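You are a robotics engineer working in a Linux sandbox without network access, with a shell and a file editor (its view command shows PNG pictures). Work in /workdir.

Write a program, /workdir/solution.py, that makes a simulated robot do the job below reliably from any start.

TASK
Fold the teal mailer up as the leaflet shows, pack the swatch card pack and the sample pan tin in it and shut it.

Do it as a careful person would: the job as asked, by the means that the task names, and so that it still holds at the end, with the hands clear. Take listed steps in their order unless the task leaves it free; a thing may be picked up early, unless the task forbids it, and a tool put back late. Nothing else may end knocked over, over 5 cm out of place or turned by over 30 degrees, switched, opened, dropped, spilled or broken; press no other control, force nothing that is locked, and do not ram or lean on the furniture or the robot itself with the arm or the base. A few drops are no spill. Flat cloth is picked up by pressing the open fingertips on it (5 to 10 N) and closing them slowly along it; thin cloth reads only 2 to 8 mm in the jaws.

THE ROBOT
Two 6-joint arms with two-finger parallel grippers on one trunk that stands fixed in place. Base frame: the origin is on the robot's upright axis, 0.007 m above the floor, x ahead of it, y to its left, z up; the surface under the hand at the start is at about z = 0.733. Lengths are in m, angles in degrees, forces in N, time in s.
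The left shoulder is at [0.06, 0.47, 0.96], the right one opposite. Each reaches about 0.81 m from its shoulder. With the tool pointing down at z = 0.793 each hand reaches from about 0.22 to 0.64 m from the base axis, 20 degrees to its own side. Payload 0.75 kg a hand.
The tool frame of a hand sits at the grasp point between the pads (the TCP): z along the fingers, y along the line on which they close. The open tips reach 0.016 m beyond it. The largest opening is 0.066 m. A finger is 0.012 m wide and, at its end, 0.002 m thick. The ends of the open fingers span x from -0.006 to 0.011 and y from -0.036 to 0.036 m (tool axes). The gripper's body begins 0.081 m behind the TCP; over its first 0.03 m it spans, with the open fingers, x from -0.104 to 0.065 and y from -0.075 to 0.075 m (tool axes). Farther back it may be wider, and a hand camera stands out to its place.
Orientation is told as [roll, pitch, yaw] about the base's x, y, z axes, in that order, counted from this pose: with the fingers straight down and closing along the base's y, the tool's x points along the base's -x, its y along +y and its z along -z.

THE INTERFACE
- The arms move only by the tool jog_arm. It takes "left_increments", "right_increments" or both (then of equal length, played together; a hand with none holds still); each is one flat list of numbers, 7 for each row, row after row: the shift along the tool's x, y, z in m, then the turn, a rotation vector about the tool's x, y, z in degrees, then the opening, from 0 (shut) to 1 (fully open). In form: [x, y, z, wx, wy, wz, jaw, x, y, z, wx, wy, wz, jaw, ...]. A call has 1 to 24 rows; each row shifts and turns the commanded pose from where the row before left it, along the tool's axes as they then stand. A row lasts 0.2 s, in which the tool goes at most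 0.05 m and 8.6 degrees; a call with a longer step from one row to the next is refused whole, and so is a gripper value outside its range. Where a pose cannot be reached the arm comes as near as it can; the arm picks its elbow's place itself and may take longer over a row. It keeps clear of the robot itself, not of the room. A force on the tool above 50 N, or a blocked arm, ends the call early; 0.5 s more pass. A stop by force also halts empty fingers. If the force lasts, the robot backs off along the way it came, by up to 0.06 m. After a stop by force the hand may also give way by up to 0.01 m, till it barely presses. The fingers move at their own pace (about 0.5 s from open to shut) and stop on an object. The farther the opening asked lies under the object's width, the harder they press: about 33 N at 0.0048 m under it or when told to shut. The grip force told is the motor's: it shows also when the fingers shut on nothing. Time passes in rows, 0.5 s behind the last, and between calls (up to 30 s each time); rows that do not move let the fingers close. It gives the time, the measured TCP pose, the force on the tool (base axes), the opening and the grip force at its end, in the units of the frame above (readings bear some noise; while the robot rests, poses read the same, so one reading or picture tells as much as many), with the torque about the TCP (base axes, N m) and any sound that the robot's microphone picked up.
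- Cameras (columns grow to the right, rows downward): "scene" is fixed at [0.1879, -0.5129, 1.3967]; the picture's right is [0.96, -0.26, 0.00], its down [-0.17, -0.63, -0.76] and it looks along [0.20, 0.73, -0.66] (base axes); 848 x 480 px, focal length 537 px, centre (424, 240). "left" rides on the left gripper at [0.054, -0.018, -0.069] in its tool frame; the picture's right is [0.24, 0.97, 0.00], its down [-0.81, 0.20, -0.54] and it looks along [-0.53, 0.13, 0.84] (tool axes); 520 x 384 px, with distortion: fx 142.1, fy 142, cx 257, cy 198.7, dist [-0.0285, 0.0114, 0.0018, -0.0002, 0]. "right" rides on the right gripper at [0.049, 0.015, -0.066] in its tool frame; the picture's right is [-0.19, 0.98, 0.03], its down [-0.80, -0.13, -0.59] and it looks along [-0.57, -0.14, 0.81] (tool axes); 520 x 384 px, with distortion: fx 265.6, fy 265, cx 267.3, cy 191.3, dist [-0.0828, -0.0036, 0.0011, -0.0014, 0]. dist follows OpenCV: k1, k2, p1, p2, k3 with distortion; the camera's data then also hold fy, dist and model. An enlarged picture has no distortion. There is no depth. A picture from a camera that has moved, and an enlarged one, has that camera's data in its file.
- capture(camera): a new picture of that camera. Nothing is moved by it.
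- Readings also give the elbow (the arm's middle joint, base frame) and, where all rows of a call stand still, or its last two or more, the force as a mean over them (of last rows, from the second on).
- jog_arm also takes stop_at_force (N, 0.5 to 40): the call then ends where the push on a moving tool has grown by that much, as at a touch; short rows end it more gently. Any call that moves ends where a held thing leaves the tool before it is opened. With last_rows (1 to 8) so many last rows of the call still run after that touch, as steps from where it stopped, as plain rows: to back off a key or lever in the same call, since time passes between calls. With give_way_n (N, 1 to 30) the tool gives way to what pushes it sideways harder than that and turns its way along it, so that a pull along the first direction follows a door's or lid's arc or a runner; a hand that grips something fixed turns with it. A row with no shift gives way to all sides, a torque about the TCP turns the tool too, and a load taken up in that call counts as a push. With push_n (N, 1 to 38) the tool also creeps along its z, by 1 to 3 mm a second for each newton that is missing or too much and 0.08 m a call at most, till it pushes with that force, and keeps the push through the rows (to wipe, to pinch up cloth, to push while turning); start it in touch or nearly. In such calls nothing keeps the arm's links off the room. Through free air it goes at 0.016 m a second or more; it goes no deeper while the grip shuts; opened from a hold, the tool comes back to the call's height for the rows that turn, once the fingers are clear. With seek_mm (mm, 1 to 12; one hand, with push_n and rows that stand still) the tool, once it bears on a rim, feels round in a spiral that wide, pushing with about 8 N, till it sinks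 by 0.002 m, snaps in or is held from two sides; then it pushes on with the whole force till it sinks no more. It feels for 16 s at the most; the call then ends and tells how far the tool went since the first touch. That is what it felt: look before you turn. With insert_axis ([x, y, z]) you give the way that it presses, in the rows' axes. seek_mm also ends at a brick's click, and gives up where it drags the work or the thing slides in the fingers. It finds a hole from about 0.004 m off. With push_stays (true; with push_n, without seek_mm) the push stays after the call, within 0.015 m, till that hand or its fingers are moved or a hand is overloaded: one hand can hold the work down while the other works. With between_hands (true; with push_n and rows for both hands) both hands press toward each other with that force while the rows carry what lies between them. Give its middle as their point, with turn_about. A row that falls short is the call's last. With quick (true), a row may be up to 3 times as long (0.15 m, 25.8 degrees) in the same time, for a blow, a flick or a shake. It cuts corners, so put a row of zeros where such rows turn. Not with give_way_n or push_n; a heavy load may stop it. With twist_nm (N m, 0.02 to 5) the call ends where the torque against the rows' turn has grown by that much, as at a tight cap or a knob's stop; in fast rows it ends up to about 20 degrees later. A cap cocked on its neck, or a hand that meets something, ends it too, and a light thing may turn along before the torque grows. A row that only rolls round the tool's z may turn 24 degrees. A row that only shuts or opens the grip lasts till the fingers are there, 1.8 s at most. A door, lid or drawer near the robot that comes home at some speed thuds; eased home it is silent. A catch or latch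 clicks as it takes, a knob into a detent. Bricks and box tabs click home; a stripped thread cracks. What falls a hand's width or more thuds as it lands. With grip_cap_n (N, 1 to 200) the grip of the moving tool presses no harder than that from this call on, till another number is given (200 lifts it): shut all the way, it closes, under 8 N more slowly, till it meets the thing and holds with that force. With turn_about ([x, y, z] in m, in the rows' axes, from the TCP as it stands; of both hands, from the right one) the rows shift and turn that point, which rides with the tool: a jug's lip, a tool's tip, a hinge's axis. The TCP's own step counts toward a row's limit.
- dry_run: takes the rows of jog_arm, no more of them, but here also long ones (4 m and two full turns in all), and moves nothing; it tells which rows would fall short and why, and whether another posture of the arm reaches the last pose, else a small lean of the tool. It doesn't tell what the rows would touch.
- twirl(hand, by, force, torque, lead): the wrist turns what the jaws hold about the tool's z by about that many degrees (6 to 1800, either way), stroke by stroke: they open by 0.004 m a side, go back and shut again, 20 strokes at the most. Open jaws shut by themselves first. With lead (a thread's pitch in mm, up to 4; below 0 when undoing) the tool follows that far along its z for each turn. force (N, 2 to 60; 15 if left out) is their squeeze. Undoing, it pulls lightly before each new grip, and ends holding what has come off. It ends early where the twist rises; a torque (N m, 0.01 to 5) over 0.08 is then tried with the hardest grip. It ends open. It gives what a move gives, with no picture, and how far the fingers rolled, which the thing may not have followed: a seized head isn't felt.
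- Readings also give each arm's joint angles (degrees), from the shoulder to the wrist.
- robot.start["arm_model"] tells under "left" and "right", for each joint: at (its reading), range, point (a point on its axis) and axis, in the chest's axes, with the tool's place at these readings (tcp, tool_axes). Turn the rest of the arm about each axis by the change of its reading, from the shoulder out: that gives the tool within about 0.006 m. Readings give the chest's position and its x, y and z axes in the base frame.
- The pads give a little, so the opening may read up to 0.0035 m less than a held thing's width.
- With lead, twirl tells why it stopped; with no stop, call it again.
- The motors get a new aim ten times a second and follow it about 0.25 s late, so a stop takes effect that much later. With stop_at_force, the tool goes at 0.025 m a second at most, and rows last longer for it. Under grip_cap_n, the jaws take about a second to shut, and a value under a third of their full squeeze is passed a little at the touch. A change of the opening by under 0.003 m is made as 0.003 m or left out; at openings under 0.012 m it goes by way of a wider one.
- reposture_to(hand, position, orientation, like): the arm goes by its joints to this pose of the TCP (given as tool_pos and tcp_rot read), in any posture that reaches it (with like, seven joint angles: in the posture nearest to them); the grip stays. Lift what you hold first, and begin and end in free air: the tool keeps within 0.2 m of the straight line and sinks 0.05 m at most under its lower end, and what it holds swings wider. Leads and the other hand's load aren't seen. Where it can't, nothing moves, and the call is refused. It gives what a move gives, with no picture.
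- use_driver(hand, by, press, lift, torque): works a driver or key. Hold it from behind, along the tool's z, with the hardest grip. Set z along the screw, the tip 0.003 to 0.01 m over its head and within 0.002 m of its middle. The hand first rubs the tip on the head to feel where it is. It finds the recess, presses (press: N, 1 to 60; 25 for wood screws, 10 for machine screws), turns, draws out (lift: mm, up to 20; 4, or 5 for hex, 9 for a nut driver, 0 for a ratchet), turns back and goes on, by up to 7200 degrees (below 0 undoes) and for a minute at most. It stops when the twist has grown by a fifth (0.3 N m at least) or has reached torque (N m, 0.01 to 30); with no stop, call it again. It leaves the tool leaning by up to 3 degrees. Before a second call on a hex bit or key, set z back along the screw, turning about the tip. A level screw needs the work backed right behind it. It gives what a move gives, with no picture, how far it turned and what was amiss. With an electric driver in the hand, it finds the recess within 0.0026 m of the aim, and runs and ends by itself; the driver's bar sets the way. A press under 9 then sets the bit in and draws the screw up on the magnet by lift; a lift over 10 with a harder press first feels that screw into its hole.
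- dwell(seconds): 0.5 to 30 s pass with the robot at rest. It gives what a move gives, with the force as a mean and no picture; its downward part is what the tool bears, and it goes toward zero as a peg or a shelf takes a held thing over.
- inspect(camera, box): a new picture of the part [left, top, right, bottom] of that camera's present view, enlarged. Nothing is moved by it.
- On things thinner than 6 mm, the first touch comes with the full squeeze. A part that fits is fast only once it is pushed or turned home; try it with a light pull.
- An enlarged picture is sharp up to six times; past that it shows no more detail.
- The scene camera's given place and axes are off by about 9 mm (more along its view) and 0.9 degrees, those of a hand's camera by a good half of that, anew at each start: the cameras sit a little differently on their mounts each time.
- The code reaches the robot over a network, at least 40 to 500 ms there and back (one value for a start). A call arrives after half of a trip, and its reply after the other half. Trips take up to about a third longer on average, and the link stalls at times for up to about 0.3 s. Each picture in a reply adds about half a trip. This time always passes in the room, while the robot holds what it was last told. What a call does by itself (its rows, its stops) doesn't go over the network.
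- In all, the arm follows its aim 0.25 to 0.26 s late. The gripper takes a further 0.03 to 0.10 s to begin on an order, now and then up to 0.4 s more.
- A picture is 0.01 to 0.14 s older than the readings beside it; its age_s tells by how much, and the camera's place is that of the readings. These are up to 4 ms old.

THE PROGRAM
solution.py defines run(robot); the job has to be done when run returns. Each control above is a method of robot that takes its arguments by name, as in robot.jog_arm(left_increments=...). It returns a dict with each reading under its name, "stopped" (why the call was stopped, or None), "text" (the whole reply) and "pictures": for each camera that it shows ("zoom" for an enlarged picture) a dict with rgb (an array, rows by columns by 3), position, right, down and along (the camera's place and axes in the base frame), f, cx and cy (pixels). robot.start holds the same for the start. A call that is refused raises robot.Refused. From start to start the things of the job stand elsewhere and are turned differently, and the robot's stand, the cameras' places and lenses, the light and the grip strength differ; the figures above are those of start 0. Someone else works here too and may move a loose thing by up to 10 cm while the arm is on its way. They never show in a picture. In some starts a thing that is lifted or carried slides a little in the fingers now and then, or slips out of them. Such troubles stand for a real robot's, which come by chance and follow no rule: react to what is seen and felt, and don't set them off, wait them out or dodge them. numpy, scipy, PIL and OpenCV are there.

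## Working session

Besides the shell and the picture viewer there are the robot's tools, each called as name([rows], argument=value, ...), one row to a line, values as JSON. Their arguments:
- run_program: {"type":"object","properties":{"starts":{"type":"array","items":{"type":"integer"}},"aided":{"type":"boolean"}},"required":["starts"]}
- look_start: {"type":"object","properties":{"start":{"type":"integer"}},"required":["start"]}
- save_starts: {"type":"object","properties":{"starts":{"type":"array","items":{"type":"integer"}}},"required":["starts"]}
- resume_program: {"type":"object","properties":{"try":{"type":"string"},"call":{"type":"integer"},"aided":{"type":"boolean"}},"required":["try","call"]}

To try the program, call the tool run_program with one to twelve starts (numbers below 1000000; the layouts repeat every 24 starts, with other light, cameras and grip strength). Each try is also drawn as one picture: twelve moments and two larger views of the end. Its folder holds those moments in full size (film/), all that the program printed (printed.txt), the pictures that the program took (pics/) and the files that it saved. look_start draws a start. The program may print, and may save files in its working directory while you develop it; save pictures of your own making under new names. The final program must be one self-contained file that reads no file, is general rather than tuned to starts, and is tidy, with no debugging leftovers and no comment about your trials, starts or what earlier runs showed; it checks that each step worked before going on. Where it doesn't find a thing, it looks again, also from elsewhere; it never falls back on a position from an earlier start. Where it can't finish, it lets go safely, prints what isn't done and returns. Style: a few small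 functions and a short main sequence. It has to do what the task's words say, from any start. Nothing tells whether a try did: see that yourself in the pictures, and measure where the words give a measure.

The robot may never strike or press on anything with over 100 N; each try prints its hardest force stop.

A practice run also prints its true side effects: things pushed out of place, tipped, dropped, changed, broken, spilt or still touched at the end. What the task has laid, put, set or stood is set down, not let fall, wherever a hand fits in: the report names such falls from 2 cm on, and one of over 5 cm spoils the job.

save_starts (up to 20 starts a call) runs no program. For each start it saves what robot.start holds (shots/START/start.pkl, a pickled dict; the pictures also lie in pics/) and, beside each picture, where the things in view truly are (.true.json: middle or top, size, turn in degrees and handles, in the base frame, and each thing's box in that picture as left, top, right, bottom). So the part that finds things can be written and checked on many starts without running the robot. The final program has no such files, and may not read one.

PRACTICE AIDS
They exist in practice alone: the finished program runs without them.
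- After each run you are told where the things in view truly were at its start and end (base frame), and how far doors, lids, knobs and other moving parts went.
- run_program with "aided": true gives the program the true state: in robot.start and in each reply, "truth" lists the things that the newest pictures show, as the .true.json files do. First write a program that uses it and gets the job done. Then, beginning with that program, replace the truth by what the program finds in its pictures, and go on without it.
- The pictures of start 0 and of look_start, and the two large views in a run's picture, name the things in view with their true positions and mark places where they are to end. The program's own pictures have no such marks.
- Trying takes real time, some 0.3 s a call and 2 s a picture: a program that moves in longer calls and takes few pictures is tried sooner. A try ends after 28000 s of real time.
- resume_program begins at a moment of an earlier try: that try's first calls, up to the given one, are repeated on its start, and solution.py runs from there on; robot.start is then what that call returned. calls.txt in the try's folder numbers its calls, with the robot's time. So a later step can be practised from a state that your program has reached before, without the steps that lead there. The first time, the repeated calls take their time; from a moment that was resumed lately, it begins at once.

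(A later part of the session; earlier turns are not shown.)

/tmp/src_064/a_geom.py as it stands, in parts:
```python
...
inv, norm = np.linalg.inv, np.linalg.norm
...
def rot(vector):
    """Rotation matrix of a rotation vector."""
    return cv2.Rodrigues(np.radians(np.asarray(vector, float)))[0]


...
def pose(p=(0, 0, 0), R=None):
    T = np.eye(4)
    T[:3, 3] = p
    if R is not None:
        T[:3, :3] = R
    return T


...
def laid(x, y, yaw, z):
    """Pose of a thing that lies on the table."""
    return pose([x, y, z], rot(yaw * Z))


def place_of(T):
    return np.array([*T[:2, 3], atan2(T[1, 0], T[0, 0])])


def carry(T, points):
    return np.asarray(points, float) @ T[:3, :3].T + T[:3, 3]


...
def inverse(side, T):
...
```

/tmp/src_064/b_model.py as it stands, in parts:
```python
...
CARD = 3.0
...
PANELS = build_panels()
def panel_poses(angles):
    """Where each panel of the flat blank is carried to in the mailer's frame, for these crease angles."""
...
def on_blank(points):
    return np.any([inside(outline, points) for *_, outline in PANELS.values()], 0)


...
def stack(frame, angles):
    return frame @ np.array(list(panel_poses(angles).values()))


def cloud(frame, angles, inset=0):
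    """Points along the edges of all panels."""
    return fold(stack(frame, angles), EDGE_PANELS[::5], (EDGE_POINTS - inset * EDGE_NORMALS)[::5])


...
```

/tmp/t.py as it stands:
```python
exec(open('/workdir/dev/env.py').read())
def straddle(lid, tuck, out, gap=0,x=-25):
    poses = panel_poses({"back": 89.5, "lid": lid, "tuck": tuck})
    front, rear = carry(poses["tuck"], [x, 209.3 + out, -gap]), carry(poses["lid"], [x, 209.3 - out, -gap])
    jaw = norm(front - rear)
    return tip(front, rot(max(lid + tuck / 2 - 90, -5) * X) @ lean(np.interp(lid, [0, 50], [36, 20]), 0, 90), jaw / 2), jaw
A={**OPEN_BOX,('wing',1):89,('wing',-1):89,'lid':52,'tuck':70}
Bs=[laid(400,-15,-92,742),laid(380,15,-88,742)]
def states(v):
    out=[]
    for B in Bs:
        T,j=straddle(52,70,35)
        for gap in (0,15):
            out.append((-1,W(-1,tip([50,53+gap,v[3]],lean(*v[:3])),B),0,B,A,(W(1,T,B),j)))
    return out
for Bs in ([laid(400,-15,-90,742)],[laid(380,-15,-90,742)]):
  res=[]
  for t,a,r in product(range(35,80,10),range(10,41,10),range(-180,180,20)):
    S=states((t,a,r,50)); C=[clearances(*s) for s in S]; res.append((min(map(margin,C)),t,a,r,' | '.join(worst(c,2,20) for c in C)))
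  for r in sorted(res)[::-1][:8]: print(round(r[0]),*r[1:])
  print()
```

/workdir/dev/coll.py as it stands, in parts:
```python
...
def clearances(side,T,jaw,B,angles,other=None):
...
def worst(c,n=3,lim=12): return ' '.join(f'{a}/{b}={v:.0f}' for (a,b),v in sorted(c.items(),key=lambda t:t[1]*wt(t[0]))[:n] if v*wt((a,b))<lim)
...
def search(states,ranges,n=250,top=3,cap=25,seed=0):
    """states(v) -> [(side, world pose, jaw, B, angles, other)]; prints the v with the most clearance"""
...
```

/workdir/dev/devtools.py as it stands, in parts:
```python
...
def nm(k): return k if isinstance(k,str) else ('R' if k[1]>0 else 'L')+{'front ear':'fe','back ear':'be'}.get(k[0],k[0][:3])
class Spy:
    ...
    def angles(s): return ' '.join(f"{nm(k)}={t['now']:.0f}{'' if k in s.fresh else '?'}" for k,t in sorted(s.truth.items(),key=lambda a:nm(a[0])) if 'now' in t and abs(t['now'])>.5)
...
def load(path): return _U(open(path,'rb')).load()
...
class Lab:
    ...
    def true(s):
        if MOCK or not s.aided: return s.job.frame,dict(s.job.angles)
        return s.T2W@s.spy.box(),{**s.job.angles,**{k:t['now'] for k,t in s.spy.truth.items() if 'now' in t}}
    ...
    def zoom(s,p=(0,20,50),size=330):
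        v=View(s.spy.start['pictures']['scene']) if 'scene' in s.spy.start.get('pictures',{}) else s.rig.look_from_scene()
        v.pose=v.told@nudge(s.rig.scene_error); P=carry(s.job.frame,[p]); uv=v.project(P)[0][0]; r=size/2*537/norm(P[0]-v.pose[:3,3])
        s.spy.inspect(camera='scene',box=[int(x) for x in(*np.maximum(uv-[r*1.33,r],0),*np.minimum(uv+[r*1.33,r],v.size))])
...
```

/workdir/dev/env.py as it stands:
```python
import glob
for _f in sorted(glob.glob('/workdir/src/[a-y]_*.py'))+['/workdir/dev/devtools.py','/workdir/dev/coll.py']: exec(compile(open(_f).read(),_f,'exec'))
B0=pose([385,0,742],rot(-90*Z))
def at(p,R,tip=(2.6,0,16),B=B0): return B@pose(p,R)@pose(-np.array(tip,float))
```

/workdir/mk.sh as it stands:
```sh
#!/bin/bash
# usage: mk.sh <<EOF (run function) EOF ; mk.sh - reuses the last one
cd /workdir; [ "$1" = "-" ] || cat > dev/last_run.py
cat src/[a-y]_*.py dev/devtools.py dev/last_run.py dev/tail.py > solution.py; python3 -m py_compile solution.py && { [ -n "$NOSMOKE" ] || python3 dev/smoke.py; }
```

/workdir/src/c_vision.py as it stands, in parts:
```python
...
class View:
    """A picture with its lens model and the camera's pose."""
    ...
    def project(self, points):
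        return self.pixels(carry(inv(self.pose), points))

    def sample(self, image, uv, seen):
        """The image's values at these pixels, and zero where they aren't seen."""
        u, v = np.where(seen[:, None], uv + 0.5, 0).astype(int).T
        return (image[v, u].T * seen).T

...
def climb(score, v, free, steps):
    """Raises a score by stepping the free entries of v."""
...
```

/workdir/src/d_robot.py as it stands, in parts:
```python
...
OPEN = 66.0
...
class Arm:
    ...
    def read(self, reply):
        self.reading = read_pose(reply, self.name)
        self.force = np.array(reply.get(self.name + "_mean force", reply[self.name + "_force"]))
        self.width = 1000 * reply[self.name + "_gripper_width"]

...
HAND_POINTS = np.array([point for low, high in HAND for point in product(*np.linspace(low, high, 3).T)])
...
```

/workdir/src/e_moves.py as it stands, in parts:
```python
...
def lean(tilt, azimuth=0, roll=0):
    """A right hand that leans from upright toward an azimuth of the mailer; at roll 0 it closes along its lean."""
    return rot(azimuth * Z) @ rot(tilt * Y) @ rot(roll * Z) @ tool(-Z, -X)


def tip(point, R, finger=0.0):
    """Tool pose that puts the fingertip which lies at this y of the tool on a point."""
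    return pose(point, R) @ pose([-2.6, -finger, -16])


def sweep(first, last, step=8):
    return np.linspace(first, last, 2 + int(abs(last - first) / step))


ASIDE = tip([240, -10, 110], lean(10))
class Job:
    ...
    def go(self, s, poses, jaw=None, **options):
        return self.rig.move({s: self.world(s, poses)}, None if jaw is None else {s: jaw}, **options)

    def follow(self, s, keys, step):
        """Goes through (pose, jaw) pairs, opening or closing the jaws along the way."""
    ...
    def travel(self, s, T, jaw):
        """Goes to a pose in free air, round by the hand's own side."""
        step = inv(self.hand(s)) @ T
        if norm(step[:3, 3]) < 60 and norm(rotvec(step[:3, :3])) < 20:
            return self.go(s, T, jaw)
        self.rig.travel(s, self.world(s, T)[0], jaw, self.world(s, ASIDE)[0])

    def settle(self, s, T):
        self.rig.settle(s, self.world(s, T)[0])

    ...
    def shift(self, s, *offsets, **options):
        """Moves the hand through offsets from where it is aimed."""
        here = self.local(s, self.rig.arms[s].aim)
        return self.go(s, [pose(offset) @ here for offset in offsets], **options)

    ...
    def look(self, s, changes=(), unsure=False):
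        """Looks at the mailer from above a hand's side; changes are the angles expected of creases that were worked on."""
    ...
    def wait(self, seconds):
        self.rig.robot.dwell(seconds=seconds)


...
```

```bash
cd /workdir && sed -i '/^for Bs/,$d' /tmp/t.py && cat >> /tmp/t.py <<'E'
Bs=[laid(400,-15,-90,742)]
for v in ((35,30,20),(35,30,-60),(40,22,0),(45,20,0),(45,20,-30),(45,20,-60),(45,20,30),(50,18,-70),(50,18,180)):
    S=states((*v,50)); C=[clearances(*s) for s in S]; P=carry(S[1][1],HAND_POINTS); print(v,P[P[:,0].argmax()].round(),inverse(-1,S[1][1]).round(),' | '.join(worst(c,3,25) for c in C))
E
python3 /tmp/t.py
```

```text
(35, 30, 20) [609.  40. 929.] [ 35.  60.  48.  37.  73. -26.] f+/back=3 f-/back=3 f-/lid=3 | joint/q1=9 rail/other=21
(35, 30, -60) [620. 136. 867.] [35. 60. 48. 37. 73. 53.] f+/back=3 f+/lid=3 f+/Lwin=5 | joint/q1=9
(40, 22, 0) [622. 101. 895.] [34. 56. 58. 44. 64. -8.] f+/lid=-1 f+/back=-1 f+/Lwin=1 | joint/q1=13 rail/other=24
(45, 20, 0) [623. 114. 884.] [ 32.  55.  62.  51.  63. -12.] f+/lid=-2 f+/back=-2 f+/Lout=0 | joint/q1=14
(45, 20, -30) [623. 124. 875.] [32. 55. 62. 51. 63. 17.] f+/Lwin=-2 f+/lid=-2 f+/back=-1 | joint/q1=14
(45, 20, -60) [603. 170. 838.] [32. 55. 63. 51. 63. 47.] f+/lid=-1 f+/back=-0 f+/Lwin=0 | joint/q1=14
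(45, 20, 30) [605.  74. 928.] [ 32.  55.  62.  51.  63. -42.] f+/lid=-1 f-/lid=0 f+/back=1 | joint/q1=14
(50, 18, -70) [586. 191. 813.] [31. 55. 66. 58. 61. 52.] f+/lid=-2 f+/back=-2 f+/Lout=-1 | joint/q1=14
(50, 18, 180) [562. 218. 917.] [ 31.  54.  67.  59.  61. 162.] f-/back=-4 f-/lid=-4 f-/Lwin=-4 | joint/q5=11 joint/q1=15
```

```bash
cd /workdir && sed -i '/^Bs=\[laid(400,-15,-90/,$d' /tmp/t.py && sed -i 's/53+gap/57+gap/; s/in (0,15)/in (0,12)/' /tmp/t.py && cat >> /tmp/t.py <<'E'
Bs=[laid(398,-15,-90,742)]
res=[]
for t,a,r in product(range(30,60,5),range(15,41,5),list(range(-180,-80,15))+[120,135,150,165]):
    S=states((t,a,r,50)); P=carry(S[1][1],HAND_POINTS); x=P[:,0].max()-398
    if x>175: continue
    C=[clearances(*s) for s in S]; res.append((min(map(margin,C)),t,a,r,round(x),' | '.join(worst(c,2,20) for c in C)))
for r in sorted(res)[::-1][:12]: print(round(r[0]),*r[1:])
E
python3 /tmp/t.py; python3 -c "
import json;print([t['name'] for t in json.load(open('/workdir/shots/13/pics/000_scene.true.json'))])" 2>&1 | cut -c1-600
```

```text
13 30 30 -135 173 f+/lid=3 f+/back=4 | joint/q1=11
13 30 25 150 156 f-/lid=3 f-/Lwin=4 | d405/other=17
13 30 35 150 168 f-/lid=3 f-/Lwin=4 | joint/q1=8
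12 30 25 -90 171 f+/lid=3 f+/back=4 | joint/q1=13
12 30 30 150 161 f-/lid=3 f-/Lwin=3 | joint/q1=11 d405/other=17
12 30 30 -150 174 rail/other=12 f+/lid=4 | rail/other=14 joint/q1=11
12 30 25 -135 169 f+/lid=3 f+/back=4 | rail/other=20
11 35 25 -90 174 f+/lid=3 f+/back=3 | joint/q1=13
10 30 30 -165 174 rail/other=10 f+/lid=3 | rail/other=16 joint/q1=11
10 30 30 -105 175 f+/lid=2 f+/back=3 | joint/q1=11 cam/other=17
10 30 20 -135 163 f+/lid=2 f+/back=3 | rail/other=17
10 30 30 -120 173 f+/lid=2 f+/Lwin=2 | joint/q1=11
Traceback (most recent call last):
  File "<string>", line 2, in <module>
    import json;print([t['name'] for t in json.load(open('/workdir/shots/13/pics/000_scene.true.json'))])
                       ~^^^^^^^^
TypeError: string indices must be integers, not 'str'
```

```bash
cd /workdir && sed -i '/^Bs=\[laid(398/,$d' /tmp/t.py && cat >> /tmp/t.py <<'E'
for B in (laid(398,-15,-90,742),laid(380,20,-94,742),laid(380,20,-86,742),laid(400,-20,-94,742)):
    Bs=[B]; S=states((30,26,145,50)); print(inverse(-1,S[1][1]).round(),' | '.join(worst(clearances(*s),3,20) for s in S))
E
python3 /tmp/t.py
NOSMOKE=1 ./mk.sh <<'E'
def straddle(lid, tuck, out, gap=0):
    poses = panel_poses({"back": 89.5, "lid": lid, "tuck": tuck})
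    front, rear = carry(poses["tuck"], [-25, 209.3 + out, -gap]), carry(poses["lid"], [-25, 209.3 - out, -gap])
    jaw = norm(front - rear)
    return tip(front, rot(max(lid + tuck / 2 - 90, -5) * X) @ lean(np.interp(lid, [0, 50], [36, 20]), 0, 90), jaw / 2), jaw

def run(robot):
    L=Lab(robot,'065_start13/shut'); job=L.job; s=1
    job.travel(s, ASIDE, OPEN)
    job.look(-s)
    lid,tuck=job.angles['lid'],job.angles['tuck']
    T,jaw=straddle(lid,tuck,16)
    job.travel(s, pose([150,0,35])@T, jaw)
    job.go(s, [pose(30*Z)@T,pose(5*Z)@T])
    job.follow(s,[straddle(t, tuck+10, 16,-1) for t in sweep(lid,52)],3)
    job.follow(s,[straddle(52, tuck+10, 35,-1)],2)
    job.look(-s,{'lid':50,'tuck':75})
    B=tip([50,57,50],lean(30,26,145))
    job.travel(-s, pose([90,10,20])@B, 0)
    job.settle(-s, pose(10*Y)@B)
    job.go(-s, B, step=2)
    L.zoom()
    for t in (85,100,112,124):
        job.follow(s,[straddle(53, t, 35)],2)
    L.zoom()
    for a in (58,64,72):
        job.follow(s,[straddle(a, 124, 35)],2)
    for t in (100,70,30):
        job.follow(s,[straddle(74, t, 33)],3)
    job.go(-s,[pose(10*Y)@B,pose([90,10,20])@B])
    job.look(-s,{'lid':72,'tuck':100})
    job.follow(s,[straddle(a, 0,33,-3) for a in sweep(74,92)],3)
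    job.wait(30)
    job.shift(s,40*Z)
    job.wait(30)
    job.shift(s,[100,0,0])
    L.zoom()
E
```

```text
[  37.   56.   54.   32.   68. -146.] f-/lid=3 f-/Lwin=3 f-/back=4 | d405/other=14 joint/q1=13
[  35.   51.   64.   33.   66. -154.] f-/lid=3 f-/Lwin=3 f-/back=4 | d405/other=14
[  35.   45.   74.   35.   58. -150.] f-/lid=3 f-/Lwin=3 f-/back=4 | d405/other=14
[  37.   61.   43.   31.   74. -146.] f-/lid=3 f-/Lwin=3 f-/back=4 | joint/q1=8 d405/other=14
```

resume_program(try="065_start13", call=762, aided=true)

```text
start 13: the program ran to its end; ended at 2338 s after 44 calls; force stops 0; side effects: none; picture: runs/069_start13/film.png
truly, at the start (base frame, m): teal mailer middle [0.416, -0.055, 0.75], turned 125.0 degrees; swatch card pack middle [0.423, -0.324, 0.758], turned 131.0 degrees; teal mailer inside top [0.413, -0.057, 0.752], turned 125.0 degrees; sample pan tin middle [0.407, 0.246, 0.758], turned 146.0 degrees; teal mailer lid middle [0.286, -0.147, 0.75], turned to -0.0 degrees (shut 90.0, open 0.0); teal mailer back wall middle [0.35, -0.101, 0.75], turned to -0.0 degrees (shut 90.0, open 0.0); teal mailer left lid wing middle [0.339, -0.223, 0.75], turned to 0.0 degrees (shut 90.0, open 0.0); teal mailer left back ear middle [0.411, -0.184, 0.75], turned to 0.0 degrees (shut 90.0, open 0.0); teal mailer tuck flap middle [0.224, -0.19, 0.75], turned to -0.0 degrees (shut 90.0, open 0.0); teal mailer right lid wing middle [0.232, -0.071, 0.75], turned to 0.0 degrees (shut 90.0, open 0.0); teal mailer right back ear middle [0.292, -0.017, 0.75], turned to 0.0 degrees (shut 90.0, open 0.0); teal mailer right inner wall middle [0.314, 0.089, 0.75], turned to -0.0 degrees (shut 90.0, open 0.0); teal mailer right wall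 top middle [0.332, 0.063, 0.75], turned to -0.0 degrees (shut 90.0, open 0.0); teal mailer right outer wall middle [0.351, 0.037, 0.75], turned to -0.0 degrees (shut 90.0, open 0.0); teal mailer left outer wall middle [0.481, -0.147, 0.75], turned to -0.0 degrees (shut 90.0, open 0.0); teal mailer left wall top middle [0.5, -0.173, 0.75], turned to -0.0 degrees (shut 90.0, open 0.0)
truly, at the end (base frame, m): teal mailer middle [0.396, -0.004, 0.75], turned -88.0 degrees; swatch card pack middle [0.401, 0.036, 0.761], turned -8.0 degrees; teal mailer inside top [0.4, -0.004, 0.752], turned -88.0 degrees; sample pan tin middle [0.401, -0.028, 0.761], turned 1.0 degrees; teal mailer right wall top middle [0.398, -0.085, 0.809], turned to 81.8 degrees (shut 90.0, open 0.0); teal mailer right front ear middle [0.369, -0.085, 0.778], turned to 89.4 degrees (shut 90.0, open 0.0); teal mailer right lid wing middle [0.399, -0.077, 0.786], turned to 89.0 degrees (shut 90.0, open 0.0); teal mailer right inner wall middle [0.398, -0.081, 0.781], turned to 97.4 degrees (shut 90.0, open 0.0); teal mailer right outer wall middle [0.398, -0.088, 0.78], turned to 89.6 degrees (shut 90.0, open 0.0); teal mailer lid middle [0.396, -0.004, 0.807], turned to 90.5 degrees (shut 90.0, open 0.0); teal mailer tuck flap middle [0.347, -0.006, 0.78], turned to 89.1 degrees (shut 90.0, open 0.0); teal mailer front wall middle [0.344, -0.006, 0.779], turned to 89.1 degrees (shut 90.0, open 0.0); teal mailer back wall middle [0.447, -0.003, 0.78], turned to 91.3 degrees (shut 90.0, open 0.0); teal mailer left wall top middle [0.393, 0.076, 0.809], turned to 80.0 degrees (shut 90.0, open 0.0); teal mailer left lid wing middle [0.394, 0.068, 0.786], turned to 88.9 degrees (shut 90.0, open 0.0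); teal mailer left inner wall middle [0.394, 0.072, 0.781], turned to 99.2 degrees (shut 90.0, open 0.0)
truly, parts that move: teal mailer lid turns from 90 (shut) to 0 (open) degrees: -0 at the start, -1.1 to 90.5 on the way, 90.5 at the end; teal mailer back wall turns from 90 (shut) to 0 (open) degrees: -0 at the start, -0 to 91.3 on the way, 91.3 at the end; teal mailer left lid wing turns from 90 (shut) to 0 (open) degrees: 0 at the start, 0 to 88.9 on the way, 88.9 at the end; teal mailer left back ear turns from 90 (shut) to 0 (open) degrees: 0 at the start, 0 to 0 on the way, 0 at the end; teal mailer tuck flap turns from 90 (shut) to 0 (open) degrees: -0 at the start, -0 to 123.3 on the way, 89.1 at the end; teal mailer right lid wing turns from 90 (shut) to 0 (open) degrees: 0 at the start, 0 to 89 on the way, 89 at the end; teal mailer right back ear turns from 90 (shut) to 0 (open) degrees: 0 at the start, 0 to 89.4 on the way, 89.4 at the end; teal mailer right inner wall turns from 90 (shut) to 0 (open) degrees: -0 at the start, -0 to 97.4 on the way, 97.4 at the end
```

```bash
cd /workdir; grep -v 'stops so far' runs/069_start13/log.txt | sed -n 4,44p | cut -c1-150
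```

```text
767 R(125 55 202) e(-1 -2 -1) F(3 -7 -1) w29 box(-1 0 0 y0 t0) 
768 R(-25 55 172) e(0 -2 1) F(-1 2 3) w29 box(-1 0 0 y0 t0) tuck=64
770 R(-25 -27 113) e(0 -1 7) F(-8 7 3) w26 box(-1 0 0 y0 t0) back=91 lid=48 tuck=75
771 R(-25 -27 102) e(1 -3 0) F(8 -6 2) w59 box(-1 0 0 y0 t0) lid=53 tuck=71
772 L(-127 6 213) e(0 0 0) F(-4 -8 -2) w66 box(-1 0 0 y0 t0) 
# 773 run L q83 lid=53 tuck=72
776 L(-140 67 70) e(0 1 0) F(-4 -9 1) w0 box(-1 -1 0 y1 t0) 
777 L(-50 67 50) e(1 0 0) F(-8 -11 2) w0 box(-1 -1 0 y1 t0) 
778 L(-50 67 50) e(0 1 0) F(-8 -10 2) w0 box(-1 -1 0 y1 t0) 
779 L(-50 67 50) e(-1 0 0) F(-8 -10 1) w0 box(-1 -1 0 y1 t0) 
780 L(-50 57 50) e(-1 0 0) F(8 13 -3) w0 box(-1 -1 0 y1 t0) 
783 R(-25 -25 98) e(0 -2 4) F(-10 6 0) w53 box(-1 -1 0 y1 t0) tuck=85
784 R(-25 -22 95) e(0 -3 4) F(-8 4 0) w47 box(-1 -1 0 y1 t0) tuck=99
785 R(-25 -18 94) e(-1 -4 5) F(-9 4 1) w42 box(-1 0 0 y1 t0) tuck=110
786 R(-25 -15 93) e(-1 -5 4) F(-9 3 1) w36 box(-1 1 0 y1 t0) tuck=121
789 R(-25 -17 87) e(-1 -3 7) F(-5 1 2) w36 box(0 1 0 y2 t0) tuck=122
790 R(-25 -20 80) e(-2 -3 4) F(-2 -1 4) w36 box(0 1 0 y2 t0) lid=61
791 R(-25 -22 69) e(-1 -3 3) F(-1 -1 5) w36 box(0 1 0 y2 t0) lid=69
792 R(-25 -30 68) e(-1 0 7) F(0 1 -2) w44 box(0 1 0 y2 t0) lid=68 tuck=108
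793 R(-25 -38 71) e(0 2 6) F(7 -4 4) w55 box(0 0 0 y2 t0) tuck=104
794 R(-25 -44 81) e(1 1 4) F(6 -6 2) w65 box(0 -2 0 y3 t0) lid=70
795 L(-140 67 70) e(0 -1 0) F(5 9 -3) w0 box(0 -2 0 y3 t0) 
798 L(-127 6 213) e(-2 -1 0) F(-3 -8 -1) w66 box(0 -2 0 y3 t0) 
# 799 run L q77 lid=70 tuck=103(-3)
800 R(-25 -48 56) e(1 0 6) F(-7 6 0) w64 box(-1 0 0 y1 t0) lid=90 tuck=89
802 R(-25 -48 96) e(0 0 2) F(1 0 -4) w64 box(-1 0 0 y1 t0) 
804 R(75 -48 96) e(2 -1 2) F(-6 7 -1) w64 box(-1 0 0 y1 t0) 
# END 806 t2338 real179
```

```bash
cd /workdir; ./lx 065 18 80 89 150; echo; grep -v 'stops so far' runs/065_start9/steps.txt | sed -n '/CK pack/,$p' | head -14 | cut -c1-190; echo; grep -v '^#' runs/065_start12/log.txt | awk '/\[stand_back/{q=1} q&&/\[lift_edge\]/{p=1} p' | head -14 | cut -c1-140
```

```text
80 L(-85 0 6) e(-1 -1 0) F(2 2 4) w0 box(1 0 0 y0 t0) 
81 L(-85 0 -2) e(-1 -1 7) F(-4 -4 23) w0 box(1 0 0 y0 t0) 
82 L(-76 0 14) e(-2 -1 -2) F(-1 0 -4) w0 box(1 0 0 y0 t0) 
83 L(-76 0 6) e(1 1 1) F(1 1 3) w0 box(1 0 0 y0 t0) 
84 L(-76 0 6) e(-3 0 -1) F(-4 -5 3) w0 box(1 0 0 y0 t0) 
85 L(-76 0 6) e(1 -1 0) F(-6 -6 2) w0 box(1 0 0 y0 t0) 
86 L(-76 0 -2) e(1 -1 4) F(-7 -7 10) w0 box(1 0 0 y0 t0) 
87 [slide] L(-71 0 3) e(0 0 0) F(8 4 3) w0 box(7 3 0 y1 t0) 
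88 [free_hands] R(497 -4 246) e(-1 2 0) F(-1 2 3) w66 box(7 3 0 y1 t0) 
89 R(496 -6 246) e(0 1 -1) F(-2 7 1) w66 box(7 3 0 y1 t0) 

CK pack 603 t1942
616 pack_items round [457 -17 22] err [5 57 113] [472 326 0]84 [212 -364 177]80
 !! 619 right hand out of reach, : row 10 (row 10: joint 5 at its end ; short by 0.007 m and 2.0 degrees)
619 free_hands a pose was out of reach @work:1497 pack_items:1278
 !! 621 right hand out of reach, : row 2 (row 2: joint 5 at its end ; short by 0.011 m and 1.0 degrees)
621 free_hands a pose was out of reach @free_hands:1668 free_hands:1482
 !! 623 right hand out of reach, : row 4 (row 4: joint 5 at its end ; short by 0.009 m and 0.0 degrees)
623 free_hands a pose was out of reach @free_hands:1668 free_hands:1482
 !! 631 right hand out of reach, : row 10 (row 10: joint 5 at its end ; short by 0.007 m and 2.0 degrees)
TROUBLE Trouble a pose was out of reach stages:1616 pack:1519 work:1493 look:897 travel:844 travel:637 move:625

394 [lift_edge] R(175 -27 60) e(-2 -2 1) F(-1 1 3) w66 box(0 1 0 y0 t0) 
395 R(175 -27 17) e(-3 -1 0) F(-2 1 5) w66 box(0 1 0 y0 t0) 
396 R(175 -27 17) e(1 1 0) F(0 0 3) w66 box(0 1 0 y0 t0) 
397 R(175 -27 17) e(0 1 0) F(0 3 3) w66 box(0 1 0 y0 t0) 
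398 R(175 -27 10) e(1 1 0) F(-1 2 4) w66 box(0 1 0 y0 t0) 
399 R(175 -27 8) e(0 1 2) F(2 1 8) w66 box(0 1 0 y0 t0) 
400 R(175 -27 6) e(0 1 4) F(5 -1 19) w66 box(0 1 0 y0 t0) 
401 R(175 -27 8) e(1 1 2) F(-2 5 -1) w66 box(0 1 0 y0 t0) 
402 R(159 -30 8) e(12 6 1) F(18 -10 14) w66 box(-1 1 0 y0 t0) 
403 R(159 -30 13) e(12 6 -3) F(11 0 -4) w66 box(-1 1 0 y0 t0) front=89
404 R(146 -29 44) e(5 3 -3) F(4 -1 -4) w66 box(-2 2 0 y0 t0) Rinn=13 Rout=12 Rtop=14
406 R(173 -27 50) e(1 0 -2) F(-5 6 -4) w66 box(-1 2 0 y0 t0) Rinn=1 Rout=0 Rtop=2
407 R(132 24 218) e(1 1 0) F(2 -8 -1) w66 box(-1 2 0 y0 t0) 
409 R(175 -27 60) e(0 0 -1) F(0 1 3) w66 box(-1 0 0 y0 t0) 
```

```bash
cd /workdir && python3 - <<'E'
import re,glob
for d in sorted(glob.glob('runs/065_*')):
    cur=None; out=[]
    for l in open(d+'/log.txt'):
        if l.startswith('#'): continue
        m=re.search(r'\[(\w+)\]',l)
        if m:
            cur=m[1]
            if cur=='probe': out.append('\n   P')
            if cur=='slide': out.append('S')
        m=re.search(r'([RL])\((\S+) (\S+) (\S+)\) e\((\S+) (\S+) (\S+)\) F\((\S+) (\S+) (\S+)\)',l)
        if not m: continue
        z,e,F=int(m[4]),int(m[7]),int(m[10])
        if cur=='probe' and z<0: out.append(f'{z+e}')
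        if cur=='slide': out.append(f'{z+e}/{F}')
    print(d[-7:],' '.join(out))
E
sed -n '/^def search_mailer/,/^def fit_mailer/p;/^def fit_mailer/,/^def [a-z_]*(.*):$/p' src/c_vision.py | head -120
```

```text
start12 
   P 4 4 1 S 1/-2 1/-3 1/0 0/0 0/3 0/-2 0/4 
   P 4 1 S 1/3 1/3 0/-1 1/-2
start13 
   P 2 -1 S 1/-4 1/-2 1/-1 1/2 2/1 1/3 1/1 1/2 0/-4 
   P 4 1 S 2/-2 3/0 2/4 2/3 2/1 2/3
start14 
   P 3 0 S 1/-4 1/1 1/-1 2/-1 -1/2 
   P 3 0 S 0/5 1/-2 1/-2 0/-4
start15 
   P 2 2 -1 S 0/3 -1/-2 0/-2 0/-3 0/-1 0/-1 0/5 -1/-2 -1/3 -1/-4 
   P 2 0 S 0/-2 1/4 1/-2 0/2
start16 
   P 4 1 S 1/6 1/10 0/4 1/-3 0/2 
   P 4 1 S 2/-4 0/-1 1/4 0/2 
   P 4 1 S 1/-1 1/2 2/7 1/-4 
   P 4 1 S 0/-3 0/-3 1/-2 1/5 
   P 4 1 S 0/-1 1/-1 2/5 0/-3 
   P 4 0 S 0/-4 1/1 0/-4 1/-3 
   P 4 1 S 0/-2 1/7 0/5 0/-2 
   P 4 1 S 0/2 2/0 2/4 2/-1 
   P 4 4 4 1 S 1/9 1/6 1/4 0/-2
start17 
   P 4 1 S 1/6 1/6 2/8 2/5 1/-2 
   P 3 1 S 2/-3 3/0 3/0 2/0 2/3
start18 
   P 5 2 S 3/3 
   P 5 5 2 S 2/8 2/8 3/5 3/-3 3/-2 
   P 3 0 S 0/5 1/4 1/8 0/-1
_start2 
   P 3 1 S 3/-2 4/-2 4/-1 
   P 3 3 1 S 1/5 0/4 0/0 1/0 1/1 2/3 0/3 0/5 0/7
start20 
   P 3 4 4 4 4 4 
   P 4 1 S 1/0 2/4 2/2 1/-2 2/2
_start9 
   P 3 3 3 3 3 3 
   P 3 3 0 S 1/-4 0/-4 1/-2 1/2 1/-4 
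   P 3 0 S 1/4 1/4 1/4 1/-2
def search_mailer(views, angles, guesses, table):
    """The mailer's rough pose: the one, from the best of some guesses (x, y, yaw), that is teal within and not around."""
    def score(v):
        return sum(view.sample(view.card, *view.project(carry(laid(*v, table), points))) for view in views) @ signs

    within, around = cloud(np.eye(4), angles, 12), cloud(np.eye(4), angles, -12)
    around = around[(around[:, 2] < 5) & ~on_blank(around)]
    points, signs = np.vstack([within, around]), np.r_[np.ones(len(within)), -np.ones(len(around))]
    best = sorted(guesses, key=score)[-20:]
    return laid(*max((climb(score, np.array(v, float), range(3), (16, 8, 4, 2, 1)) for v in best), key=score), table)


def match_rim(view, blank, reach):
    """Finds the flat blank's rim (blank: its pose in the camera's frame) within reach pixels of where it should be."""
    turn = blank[:3, :3].T
    uv, across, offsets, colours, found = view.profiles(
        carry(blank, RIM), np.cross(Z, RIM_NORMALS) @ turn, RIM_NORMALS @ turn, reach + 5)
    around = (cv2.dilate(view.teal.astype(np.uint8), np.ones((21, 21))) > 0) & ~view.teal & ~view.dark
    teal, table = np.median(view.rgb[view.teal][::7], 0), unit(np.median(view.rgb[around][::3], 0))
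    axis = teal - table * (teal @ table)
    level = colours @ axis / (axis @ teal)
    drop = level[:, :-2] - level[:, 2:]
    rows, k = np.arange(len(RIM)), 8 + drop[:, 8:-8].argmax(1)
    window = np.arange(-5, 6)
    weight = np.maximum(drop[rows[:, None], k[:, None] + window] - 0.3 * drop[rows, k][:, None], 0)
    shift = offsets[k + 1] + 0.5 * (weight @ window) / (weight.sum(1) + 1e-9)
    found &= (level[rows, k - 7] > 0.4) & (level[rows, k + 9] < 0.25) & (colours[rows, k + 9].max(1) > 80)
    return found, (uv + across * shift[:, None])[found], across[found]


def fit_blank(view, blank, slack):
    """Pose of the flat blank in the camera's frame with its covariance, from a guess up to slack degrees off."""
    if view.teal.sum() < 1500:
        return None
    guess = inv(view.pose) @ blank
    probes = carry(guess, np.vstack([RIM[::2] + d * RIM_NORMALS[::2] for d in (-18, -6, 6, 18)]))
    expected, evidence = np.where(on_blank(carry(inv(guess), probes)), 1, -1), view.evidence()

    def agreement(turn):
        uv, seen = view.pixels(probes @ turn.T)
        return (view.sample(evidence, uv, seen) * expected - 0.5 * seen).sum()

    steps = np.arange(-slack, slack + 0.1, max(1.0, slack / 7))
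    fit = pose(R=max((rot([a, b, 0]) for a in steps for b in steps), key=agreement)) @ guess
    for reach in (12, 8, 4, 2):
        found, uv, across = match_rim(view, fit, reach)
        if found.sum() < 70:
            return None
        result = least_squares(lambda v: ((view.pixels(carry(nudge(v) @ fit, RIM[found]))[0] - uv) * across).sum(1),
                               np.zeros(6), loss="cauchy", f_scale=reach / 4, max_nfev=12)
        fit = nudge(result.x) @ fit
    if np.median(abs(result.fun)) > 0.45:
        return None
    return fit, inv(result.jac.T @ result.jac + 1e-6 * np.eye(6))


def match_edges(view, poses, reach):
    """Seeks the edges of the mailer (poses: its panels' in the camera's frame) within reach pixels.

    Gives (panels, points, pixels, image normals) of those found, how far off each was, and how many were missed."""
    panels, points, along, out = visible_edges(poses)
    uv, across, offsets, colours, seen = view.profiles(fold(poses, panels, points), along, out, reach + 4)
    grid = np.clip(uv[:, None] + across[:, None] * offsets[:, None], -10, 2000).astype(np.float32)
    card = cv2.remap(view.card, grid[..., 0], grid[..., 1], cv2.INTER_NEAREST)
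    ends = card[:, 6:-10] - card[:, 7:-9] == 2
    rows, k = np.arange(len(uv)), 8 + np.where(ends, abs(offsets[8:-8]), np.inf).argmin(1)
    seen &= card[:, abs(offsets) <= 2].all(1)
    found = seen & ends.any(1)
    window = colours[rows[:, None], k[:, None] + np.arange(-6, 5)]
    step = window[:, :1] - window[:, -1:]
    share = np.clip(((window - window[:, -1:]) * step).sum(2) / ((step ** 2).sum(2) + 1), 0, 1)
    shift = offsets[k] - 3.25 + 0.5 * share.sum(1)
    return (panels[found], points[found], (uv + across * shift[:, None])[found], across[found]), shift[found], (seen & ~found).sum()


def coverage(view, poses):
    """How many more pixels of the mailer's silhouette are teal than are not."""
    mask = np.zeros(view.card.shape, np.uint8)
    for T, (*_, outline) in zip(poses, PANELS.values()):
        corners = view.pixels(carry(T, np.c_[outline, np.full(len(outline), CARD / 2)]))[0]
        cv2.fillPoly(mask, [np.int32(np.clip(corners + 0.5, -3000, 3000))], 1)
    return (mask * view.card).sum()


def climb(score, v, free, steps):
    """Raises a score by stepping the free entries of v."""
    best = score(v)
    for step in steps:
        before = None
        while best != before:
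            before = best
            for change in np.vstack([step * np.eye(len(v))[free], -step * np.eye(len(v))[free]]):
                if (value := score(v + change)) > best:
                    best, v = value, v + change
    return v


def fit_mailer(view, frame, angles, doubts):
def fit_mailer(view, frame, angles, doubts):
    """Fits the mailer's place to a picture, and the creases named in doubts, which may be about that many degrees off.

    Gives the frame, the angles and the share of its edges that were found."""
    spread = np.r_[40, 40, 1, 0.6, 0.6, 15, list(doubts.values())]
    start = inv(view.pose) @ frame
    pixel = norm(start[:3, 3]) / view.lens["f"]

    def bent(v):
        return {**angles, **{name: angles[name] + d for name, d in zip(doubts, v[6:])}}

    def poses(v):
        return stack(start @ nudge(v), bent(v))

    def by_shape(v):
        return coverage(view, poses(v)) * pixel ** 2 / 30 - 2 * ((v / spread) ** 2).sum()

    def by_edges(v):
        _, shifts, missed = match_edges(view, poses(v), 4)
        return (1 - (shifts / 4) ** 2).sum() - missed / 2 + by_shape(v)

    def refine(v, reaches):
```

```bash
cd /workdir && grep -v 'stops so far' runs/065_start16/steps.txt | head -24 | cut -c1-150; sed -n '1,/^def search_mailer/p' src/c_vision.py; sed -n '/def refine(v, reaches)/,$p' src/c_vision.py
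```

```text
CK fold_walls 34 t88
47 set_out round [315 59 -81] err [0 2 0] [416 -208 171]90 [363 408 -103]87
76 set_out round [316 59 -81] err [0 3 0] [472 -211 1]88 [363 408 -103]87
79 drag L q92
114 set_out round [369 22 -94] err [-1 1 0] [473 -211 2]87 [363 409 -101]87
118 drag L q89
155 set_out round [369 23 -94] err [0 2 0] [472 -211 1]88 [363 409 -102]87
159 drag L q89
198 set_out round [369 21 -93] err [-1 1 1] [472 -211 2]87 [363 409 -101]87
202 drag L q90
237 set_out round [369 19 -93] err [0 1 0] [472 -211 2]88 [363 408 -102]87
241 drag L q91
277 set_out round [368 20 -93] err [0 1 0] [472 -211 1]88 [363 408 -103]87
281 drag L q91
320 set_out round [369 21 -93] err [1 1 1] [472 -211 1]88 [363 409 -102]87
324 drag L q89
358 set_out round [369 23 -93] err [-1 1 1] [472 -210 1]88 [363 408 -103]87
362 drag L q89
400 set_out round [370 17 -92] err [-1 1 1] [472 -211 0]88 [363 409 -102]87
412 hold_flat L q93 d [0 2 0]
428 lift_edge L q92 Lbe=27(-5)
442 start_wall L q93 back=42(+3) lid=0(-5)
460 set_out round [372 20 -92] err [0 0 0] [472 -211 0]88 [363 409 -101]87
464 drag L q87 lid=0(-5)
# ---------------------------------------------------------------- pictures

class View:
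    """A picture with its lens model and the camera's pose."""

    def __init__(self, picture):
        self.lens = picture
        u, _, v = np.linalg.svd(np.c_[picture["right"], picture["down"], picture["along"]])
        self.told = self.pose = pose(1000 * np.array(picture["position"]), u @ v)
        self.rgb = cv2.GaussianBlur(picture["rgb"].astype(np.float32), (0, 0), 0.8)
        red, cyan = self.rgb[..., 0], self.rgb[..., 1:].mean(2)
        self.teal = (cyan - red) / (cyan + 15) > 0.2
        self.dark = (self.rgb.max(2) < 70) & ~self.teal
        bright = self.rgb.max(2)
        drab = np.uint8((2 * bright - self.rgb.min(2) < 0.6 * np.percentile(bright[::4, ::4], 90)) & ~self.teal)
        self.robot = cv2.dilate(cv2.erode(drab, np.ones((7, 7))), np.ones((11, 11))) > 0
        self.card = np.where(self.robot, 0, np.where(self.teal, 1, -1)).astype(np.float32)  # yes, no or hidden
        self.size = np.array(self.teal.shape[::-1])

    def pixels(self, local):
        """Pixels of points in the camera's frame, and which of them are in the picture."""
        xy = local[:, :2] / np.maximum(local[:, 2:], 1)
        seen = local[:, 2] > 10
        if "dist" in self.lens:
            k1, k2, p1, p2, _ = self.lens["dist"]
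            x, y = np.clip(xy, -3, 3).T
            r2 = x * x + y * y
            seen &= (r2 < 4) & (1 + 3 * k1 * r2 + 5 * k2 * r2 ** 2 > 0.35)
            gain = 1 + k1 * r2 + k2 * r2 ** 2
            xy = np.c_[x * gain + 2 * p1 * x * y + p2 * (r2 + 2 * x * x),
                       y * gain + 2 * p2 * x * y + p1 * (r2 + 2 * y * y)]
        uv = xy * [self.lens["f"], self.lens.get("fy", self.lens["f"])] + [self.lens["cx"] - 0.5, self.lens["cy"] - 0.5]
        return uv, seen & (uv > 3).all(1) & (uv < self.size - 4).all(1)

    def project(self, points):
        return self.pixels(carry(inv(self.pose), points))

    def sample(self, image, uv, seen):
        """The image's values at these pixels, and zero where they aren't seen."""
        u, v = np.where(seen[:, None], uv + 0.5, 0).astype(int).T
        return (image[v, u].T * seen).T

    def evidence(self):
        """+1 on teal card, -1 on anything else, 0 where the robot may be in the way."""
        return np.where(self.teal, 1.0, np.where(self.dark, 0.0, -1.0))

    def profiles(self, local, tangents, normals, reach):
        """Colours across model edges (camera frame): pixels, image normals, offsets, colours, which are seen."""
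        uv, seen = self.pixels(local)
        along = self.pixels(local + tangents)[0] - uv
        across = np.c_[along[:, 1], -along[:, 0]] / (norm(along, axis=1, keepdims=True) + 1e-9)
        across *= np.sign(((self.pixels(local + normals)[0] - uv) * across).sum(1))[:, None]
        offsets = np.arange(-reach, reach + 0.1, 0.5)
        grid = np.clip(uv[:, None] + across[:, None] * offsets[:, None], -10, 2000).astype(np.float32)
        colours = cv2.remap(self.rgb, grid[..., 0], grid[..., 1], cv2.INTER_LINEAR, borderMode=cv2.BORDER_REPLICATE)
        return uv, across, offsets, colours, seen


def plane_grid(xs, ys, z):
    x, y = np.meshgrid(xs, ys, indexing="ij")
    return np.stack([x, y, np.full(x.shape, z)], -1).astype(float)


def search_mailer(views, angles, guesses, table):
    def refine(v, reaches):
        for reach in reaches:
            (panels, points, uv, across), _, _ = match_edges(view, poses(v), reach)

            def misfit(w):
                off = ((view.pixels(fold(poses(w), panels, points))[0] - uv) * across).sum(1) / (reach / 3)
                return np.r_[0.6 * np.sign(off) * np.sqrt(np.log1p(off ** 2)), w / spread]
            v = least_squares(misfit, v + 1e-3, x_scale=spread, max_nfev=200, method="lm", ftol=1e-3).x
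        return v

    free = np.flatnonzero(spread > 10)
    v = climb(by_shape, np.zeros(len(spread)), free, (16, 8, 4, 2, 1))
    for _ in range(2):
        for k in free[3:]:
            v = max([v] + [np.r_[v[:k], d, v[k + 1:]] for d in np.arange(-25 - angles[list(doubts)[k - 6]], 31, 3)], key=by_edges)
        v = max((refine(np.r_[v[0], v[1] + d, v[2:]], (6, 4, 2)) for d in (-7, 0, 7)), key=by_edges)
    _, shifts, missed = match_edges(view, poses(v), 2)
    return frame @ nudge(v[:6] * [1, 1, 0, 0, 0, 1]), bent(v), len(shifts) / (len(shifts) + missed + 10)



LABEL = plane_grid(np.linspace(-0.27, 0.27, 28), np.linspace(-0.45, 0.45, 46), 0.24).reshape(-1, 3)  # in a thing's lengths
PAINTS = np.array([(240, 240, 235), (70, 150, 215), (85, 85, 220), (243, 230, 95), (243, 185, 95), (235, 90, 120), (238, 85, 70)])
LABEL_COLOURS = PAINTS[np.where(abs(LABEL[:, 0] - 0.12) < 0.12, np.floor(LABEL[:, 1] / 0.146 + 4).astype(int) % 7, 0)]
Item = namedtuple("Item", "match pose length")


def fit_item(view, guesses, table):
    """Fits the label, with its row of paint swatches, that the things to pack bear; guesses are (x, y, yaw)."""
    def match(v):
        colours = view.sample(view.rgb, *view.project(carry(laid(*v[:3], table), LABEL * v[3])))
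        hues = [c / (c.max(1, keepdims=True) + 15) for c in (colours, LABEL_COLOURS)]
        seen, known = (unit((hue - hue.mean(0)).ravel()) for hue in hues)
        return seen @ known - ((v[3] - 74) / 70) ** 2

    v = climb(match, max((np.r_[guess, 74] for guess in guesses), key=match), range(4), (6, 3, 1.5, 0.7))
    return Item(match(v), laid(*v[:3], table), v[3])


def find_items(views, table):
    """The two things to pack, as far as they are seen."""
    grid, found, items = plane_grid(np.arange(150, 800, 3), np.arange(-700, 700, 3), table + 18), [], []
    for view in views:
        red, green, blue = view.sample(view.rgb, *view.project(grid.reshape(-1, 3))).T.reshape(3, *grid.shape[:2])
        blueness = cv2.blur(blue - np.maximum(red, green), (3, 3))
        peaks = (blueness == cv2.dilate(blueness, np.ones((21, 21)))) & (blueness > 12)
        for spot in grid[peaks][np.argsort(-blueness[peaks])[:6]]:
            found.append(fit_item(view, [(*(spot - rot(yaw * Z) @ [9, -16, 0])[:2], yaw) for yaw in range(0, 360, 15)], table))
    for item in sorted(found, key=lambda item: -item.match):
        if item.match > 0.65 and all(norm((item.pose - other.pose)[:2, 3]) > 35 for other in items):
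            items.append(item)
    return items[:2]


CELL = 8
TABLE_GRID = plane_grid(np.arange(0, 900, CELL), np.arange(-760, 760, CELL), 0)


def cells(points):
    return tuple(np.clip((points[..., :2] - TABLE_GRID[0, 0, :2]) / CELL + 0.5, 0, np.array(TABLE_GRID.shape[:2]) - 1).astype(int).T)


def distance_to(marked):
    """How far each cell of the table's grid is from the marked cells, or from a list of points."""
    grid = np.ones(TABLE_GRID.shape[:2], np.uint8)
    grid[marked if marked.dtype == bool else cells(marked)] = 0
    return CELL * cv2.distanceTransform(grid, cv2.DIST_L2, 5)


def table_top(views, table, covered):
    """The cells that look like the table round the covered cells, and join up with those."""
    near, votes = distance_to(covered).ravel(), np.zeros(covered.size)
    for view in views:
        uv, seen = view.project(TABLE_GRID.reshape(-1, 3) + table * Z)
        seen &= ~view.sample(view.robot, uv, seen)
        colour, ring = np.log(view.sample(view.rgb, uv, seen) + 10), seen & (near > 10) & (near < 70)
        if ring.sum() > 60:
            off = colour - np.median(colour[ring], 0)
            votes += seen * np.where((off.std(1) < 0.06) & (abs(off.mean(1)) < 0.28), 1, -1.2)
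    top = cv2.medianBlur(np.uint8((votes > 0) | (near < 17)).reshape(covered.shape), 5)
    parts = cv2.connectedComponents(top)[1]
    return np.isin(parts, parts[covered])
```

```bash
cd /workdir && ./lx 065 16 133 142 150; ./lx 065 16 178 185 150; grep -v 'stops so far' runs/065_start16/steps.txt | sed -n 25,34p | cut -c1-150; cat > /tmp/t.py <<'E'
exec(open('/workdir/dev/env.py').read())
def recs(p):
    f=open(p,'rb')
    while True:
        try: yield pickle.load(f)
        except EOFError: return
def mk(v):
    V=View(v[0]); V.pose,V.side=v[1:]; return V
for r in recs('/workdir/runs/065_start9/over.pkl'):
    if r['n']!=616: continue
    V=[mk(v) for v in r['views']]; angles=r['angles']; table=r['frame'][2,3]
    print({nm(k):round(v) for k,v in angles.items()})
    within, around = cloud(np.eye(4), angles, 12), cloud(np.eye(4), angles, -12)
    around = around[(around[:, 2] < 5) & ~on_blank(around)]
    print(len(within),len(around))
    for v in (place_of(r['true'][0]),[457,-17,22]):
        print(v,[view.sample(view.card, *view.project(carry(laid(*v, table), within))).sum() for view in V])
E
python3 /tmp/t.py
```

```text
134 L(-72 -8 -1) e(-1 3 1) F(3 5 -1) w0 box(2 -3 0 y0 t0) 
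137 L(-73 -1 0) e(-1 0 1) F(-8 -6 4) w0 box(2 1 0 y-1 t0) 
140 L(-77 0 -1) e(1 -2 1) F(5 2 2) w0 box(2 0 0 y0 t0) 
141 [drag] L(-77 0 60) e(-2 1 -1) F(-1 -1 -5) w0 box(-2 -1 0 y-1 t0) 
142 [look_for_items] R(424 -48 261) e(-3 1 2) F(-3 6 2) w66 box(-2 -1 0 y-1 t0) 
180 L(-73 -1 0) e(-1 0 2) F(-4 -2 7) w0 box(2 1 0 y-1 t0) 
183 L(-77 0 0) e(0 -1 1) F(9 7 -4) w0 box(1 1 0 y-1 t0) 
184 [drag] L(-77 0 60) e(-1 0 -1) F(-1 -1 -5) w0 box(-1 1 0 y-2 t0) 
185 [look_for_items] R(421 -55 261) e(-1 0 -1) F(-2 5 1) w66 box(-1 1 0 y-2 t0) 
509 set_out round [387 21 -92] err [0 1 0] [363 408 -103]87 [473 -211 2]87
519 hold_flat L q92 d [0 2 0] lid=0(-4)
537 lift_edge L q88 d [0 2 0] lid=0(-4) Lfe=17
554 start_wall L q92 front=33 Lfe=28
574 overbend_wall L q91 d [0 2 0] front=86 Rfe=-10 Lfe=-3
592 overbend_wall L q88 d [-1 2 0] back=85 Rbe=-10 Lbe=-4(+3)
602 fold_ear L q87 back=72 Lbe=80
612 fold_ear L q86 front=74 Lfe=82
CK fold_sides 618 t1322
620 hold_front L q88
{'base': 0, 'front': 89, 'back': 89, 'lid': 1, 'tuck': 0, 'Rfe': 90, 'Rbe': 90, 'Rwin': 0, 'Rout': 90, 'Rtop': 90, 'Rinn': 90, 'Lfe': 90, 'Lbe': 90, 'Lwin': 0, 'Lout': 90, 'Ltop': 90, 'Linn': 90}
391 0
[400.   -9.6 -91.6] [np.float32(271.0), np.float32(197.0), np.float32(288.0), np.float32(168.0), np.float32(229.0), np.float32(6.0), np.float32(17.0)]
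[457, -17, 22] [np.float32(315.0), np.float32(219.0), np.float32(318.0), np.float32(158.0), np.float32(205.0), np.float32(21.0), np.float32(134.0)]
```

```bash
cd /workdir && cat > dev/t_seek.py <<'E'
exec(open('/workdir/dev/env.py').read())
def recs(p):
    f=open(p,'rb')
    while True:
        try: yield pickle.load(f)
        except EOFError: return
def mk(v):
    V=View(v[0]); V.pose,V.side=v[1:]; return V
OUTLINES = [np.c_[outline, np.full(len(outline), CARD / 2)] for *_, outline in PANELS.values()]
CUTS=np.cumsum([len(o) for o in OUTLINES])[:-1]
def search2(views, angles, guesses, table):
    corners=np.vstack([carry(T,o) for T,o in zip(stack(np.eye(4),angles),OUTLINES)])
    small=[cv2.resize(v.card,None,fx=.25,fy=.25,interpolation=cv2.INTER_AREA) for v in views]
    def score(v):
        t=0
        for view,card in zip(views,small):
            mask=np.zeros(card.shape,np.uint8)
            uv=np.int32(np.clip(view.project(carry(laid(*v,table),corners))[0]-1,-3000,3000))
            for c in np.split(uv,CUTS): cv2.fillPoly(mask,[c],1,shift=2)
            t+=(mask*card).sum()/view.lens['f']**2
        return t
    best = sorted(guesses, key=score)[-8:]
    return laid(*max((climb(score, np.array(v, float), range(3), (16, 8, 4, 2, 1)) for v in best), key=score), table)
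rng=np.random.default_rng(0)
for d in sorted(glob.glob('/workdir/runs/065_*')):
    R=list(recs(d+'/over.pkl'))
    for r in R[:1]+[r for r in R if r['angles']['back']>60][:4:2]:
        V=[mk(v) for v in r['views']]; B=r['true'][0]; g=place_of(B)+rng.uniform(-1,1,3)*[70,70,25]+list(product(range(-120,121,30),range(-120,121,30),range(-45,46,15)))
        out=[]
        for f in (search_mailer,search2):
            t=time.time(); F=f(V,r['angles'],g,r['frame'][2,3]); out+=[place_of(inv(B)@F).round().astype(int),round(time.time()-t)]
        print(d[-7:],r['n'],len(V),*out)
E
python3 dev/t_seek.py
```

```text
start12 46 7 [0 1 0] 1 [ 3 -1  0] 1
start13 46 7 [-2  0  1] 1 [1 1 1] 1
start13 570 7 [2 9 7] 1 [ 0  5 -2] 1
start13 650 7 [2 9 5] 1 [1 3 1] 1
start14 48 7 [1 0 0] 1 [ 1 -1 -1] 1
start15 47 7 [-1 -1  1] 1 [ 1 -2  1] 1
start15 540 7 [-1  9  0] 1 [-1  4  1] 1
start15 625 7 [0 6 1] 1 [-3  5 -1] 1
start16 47 7 [-1  1  0] 1 [2 0 0] 1
start17 45 7 [0 2 1] 1 [3 1 1] 1
start18 47 7 [-1  1  0] 1 [-1  2  0] 1
start18 585 7 [-6 11 -8] 1 [1 3 1] 1
start18 671 7 [-2  4  1] 1 [0 0 0] 1
_start2 46 7 [-1  0  0] 1 [-1  0  0] 1
_start2 520 7 [-22  54 -96] 1 [-1  6 -1] 1
_start2 551 4 [-9 14 -6] 1 [-4  3 -1] 0
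start20 47 7 [-1  0 -1] 1 [-2  0  0] 1
_start9 48 7 [1 1 0] 1 [0 2 0] 1
_start9 616 7 [  8  56 112] 1 [-2  2  1] 1
```

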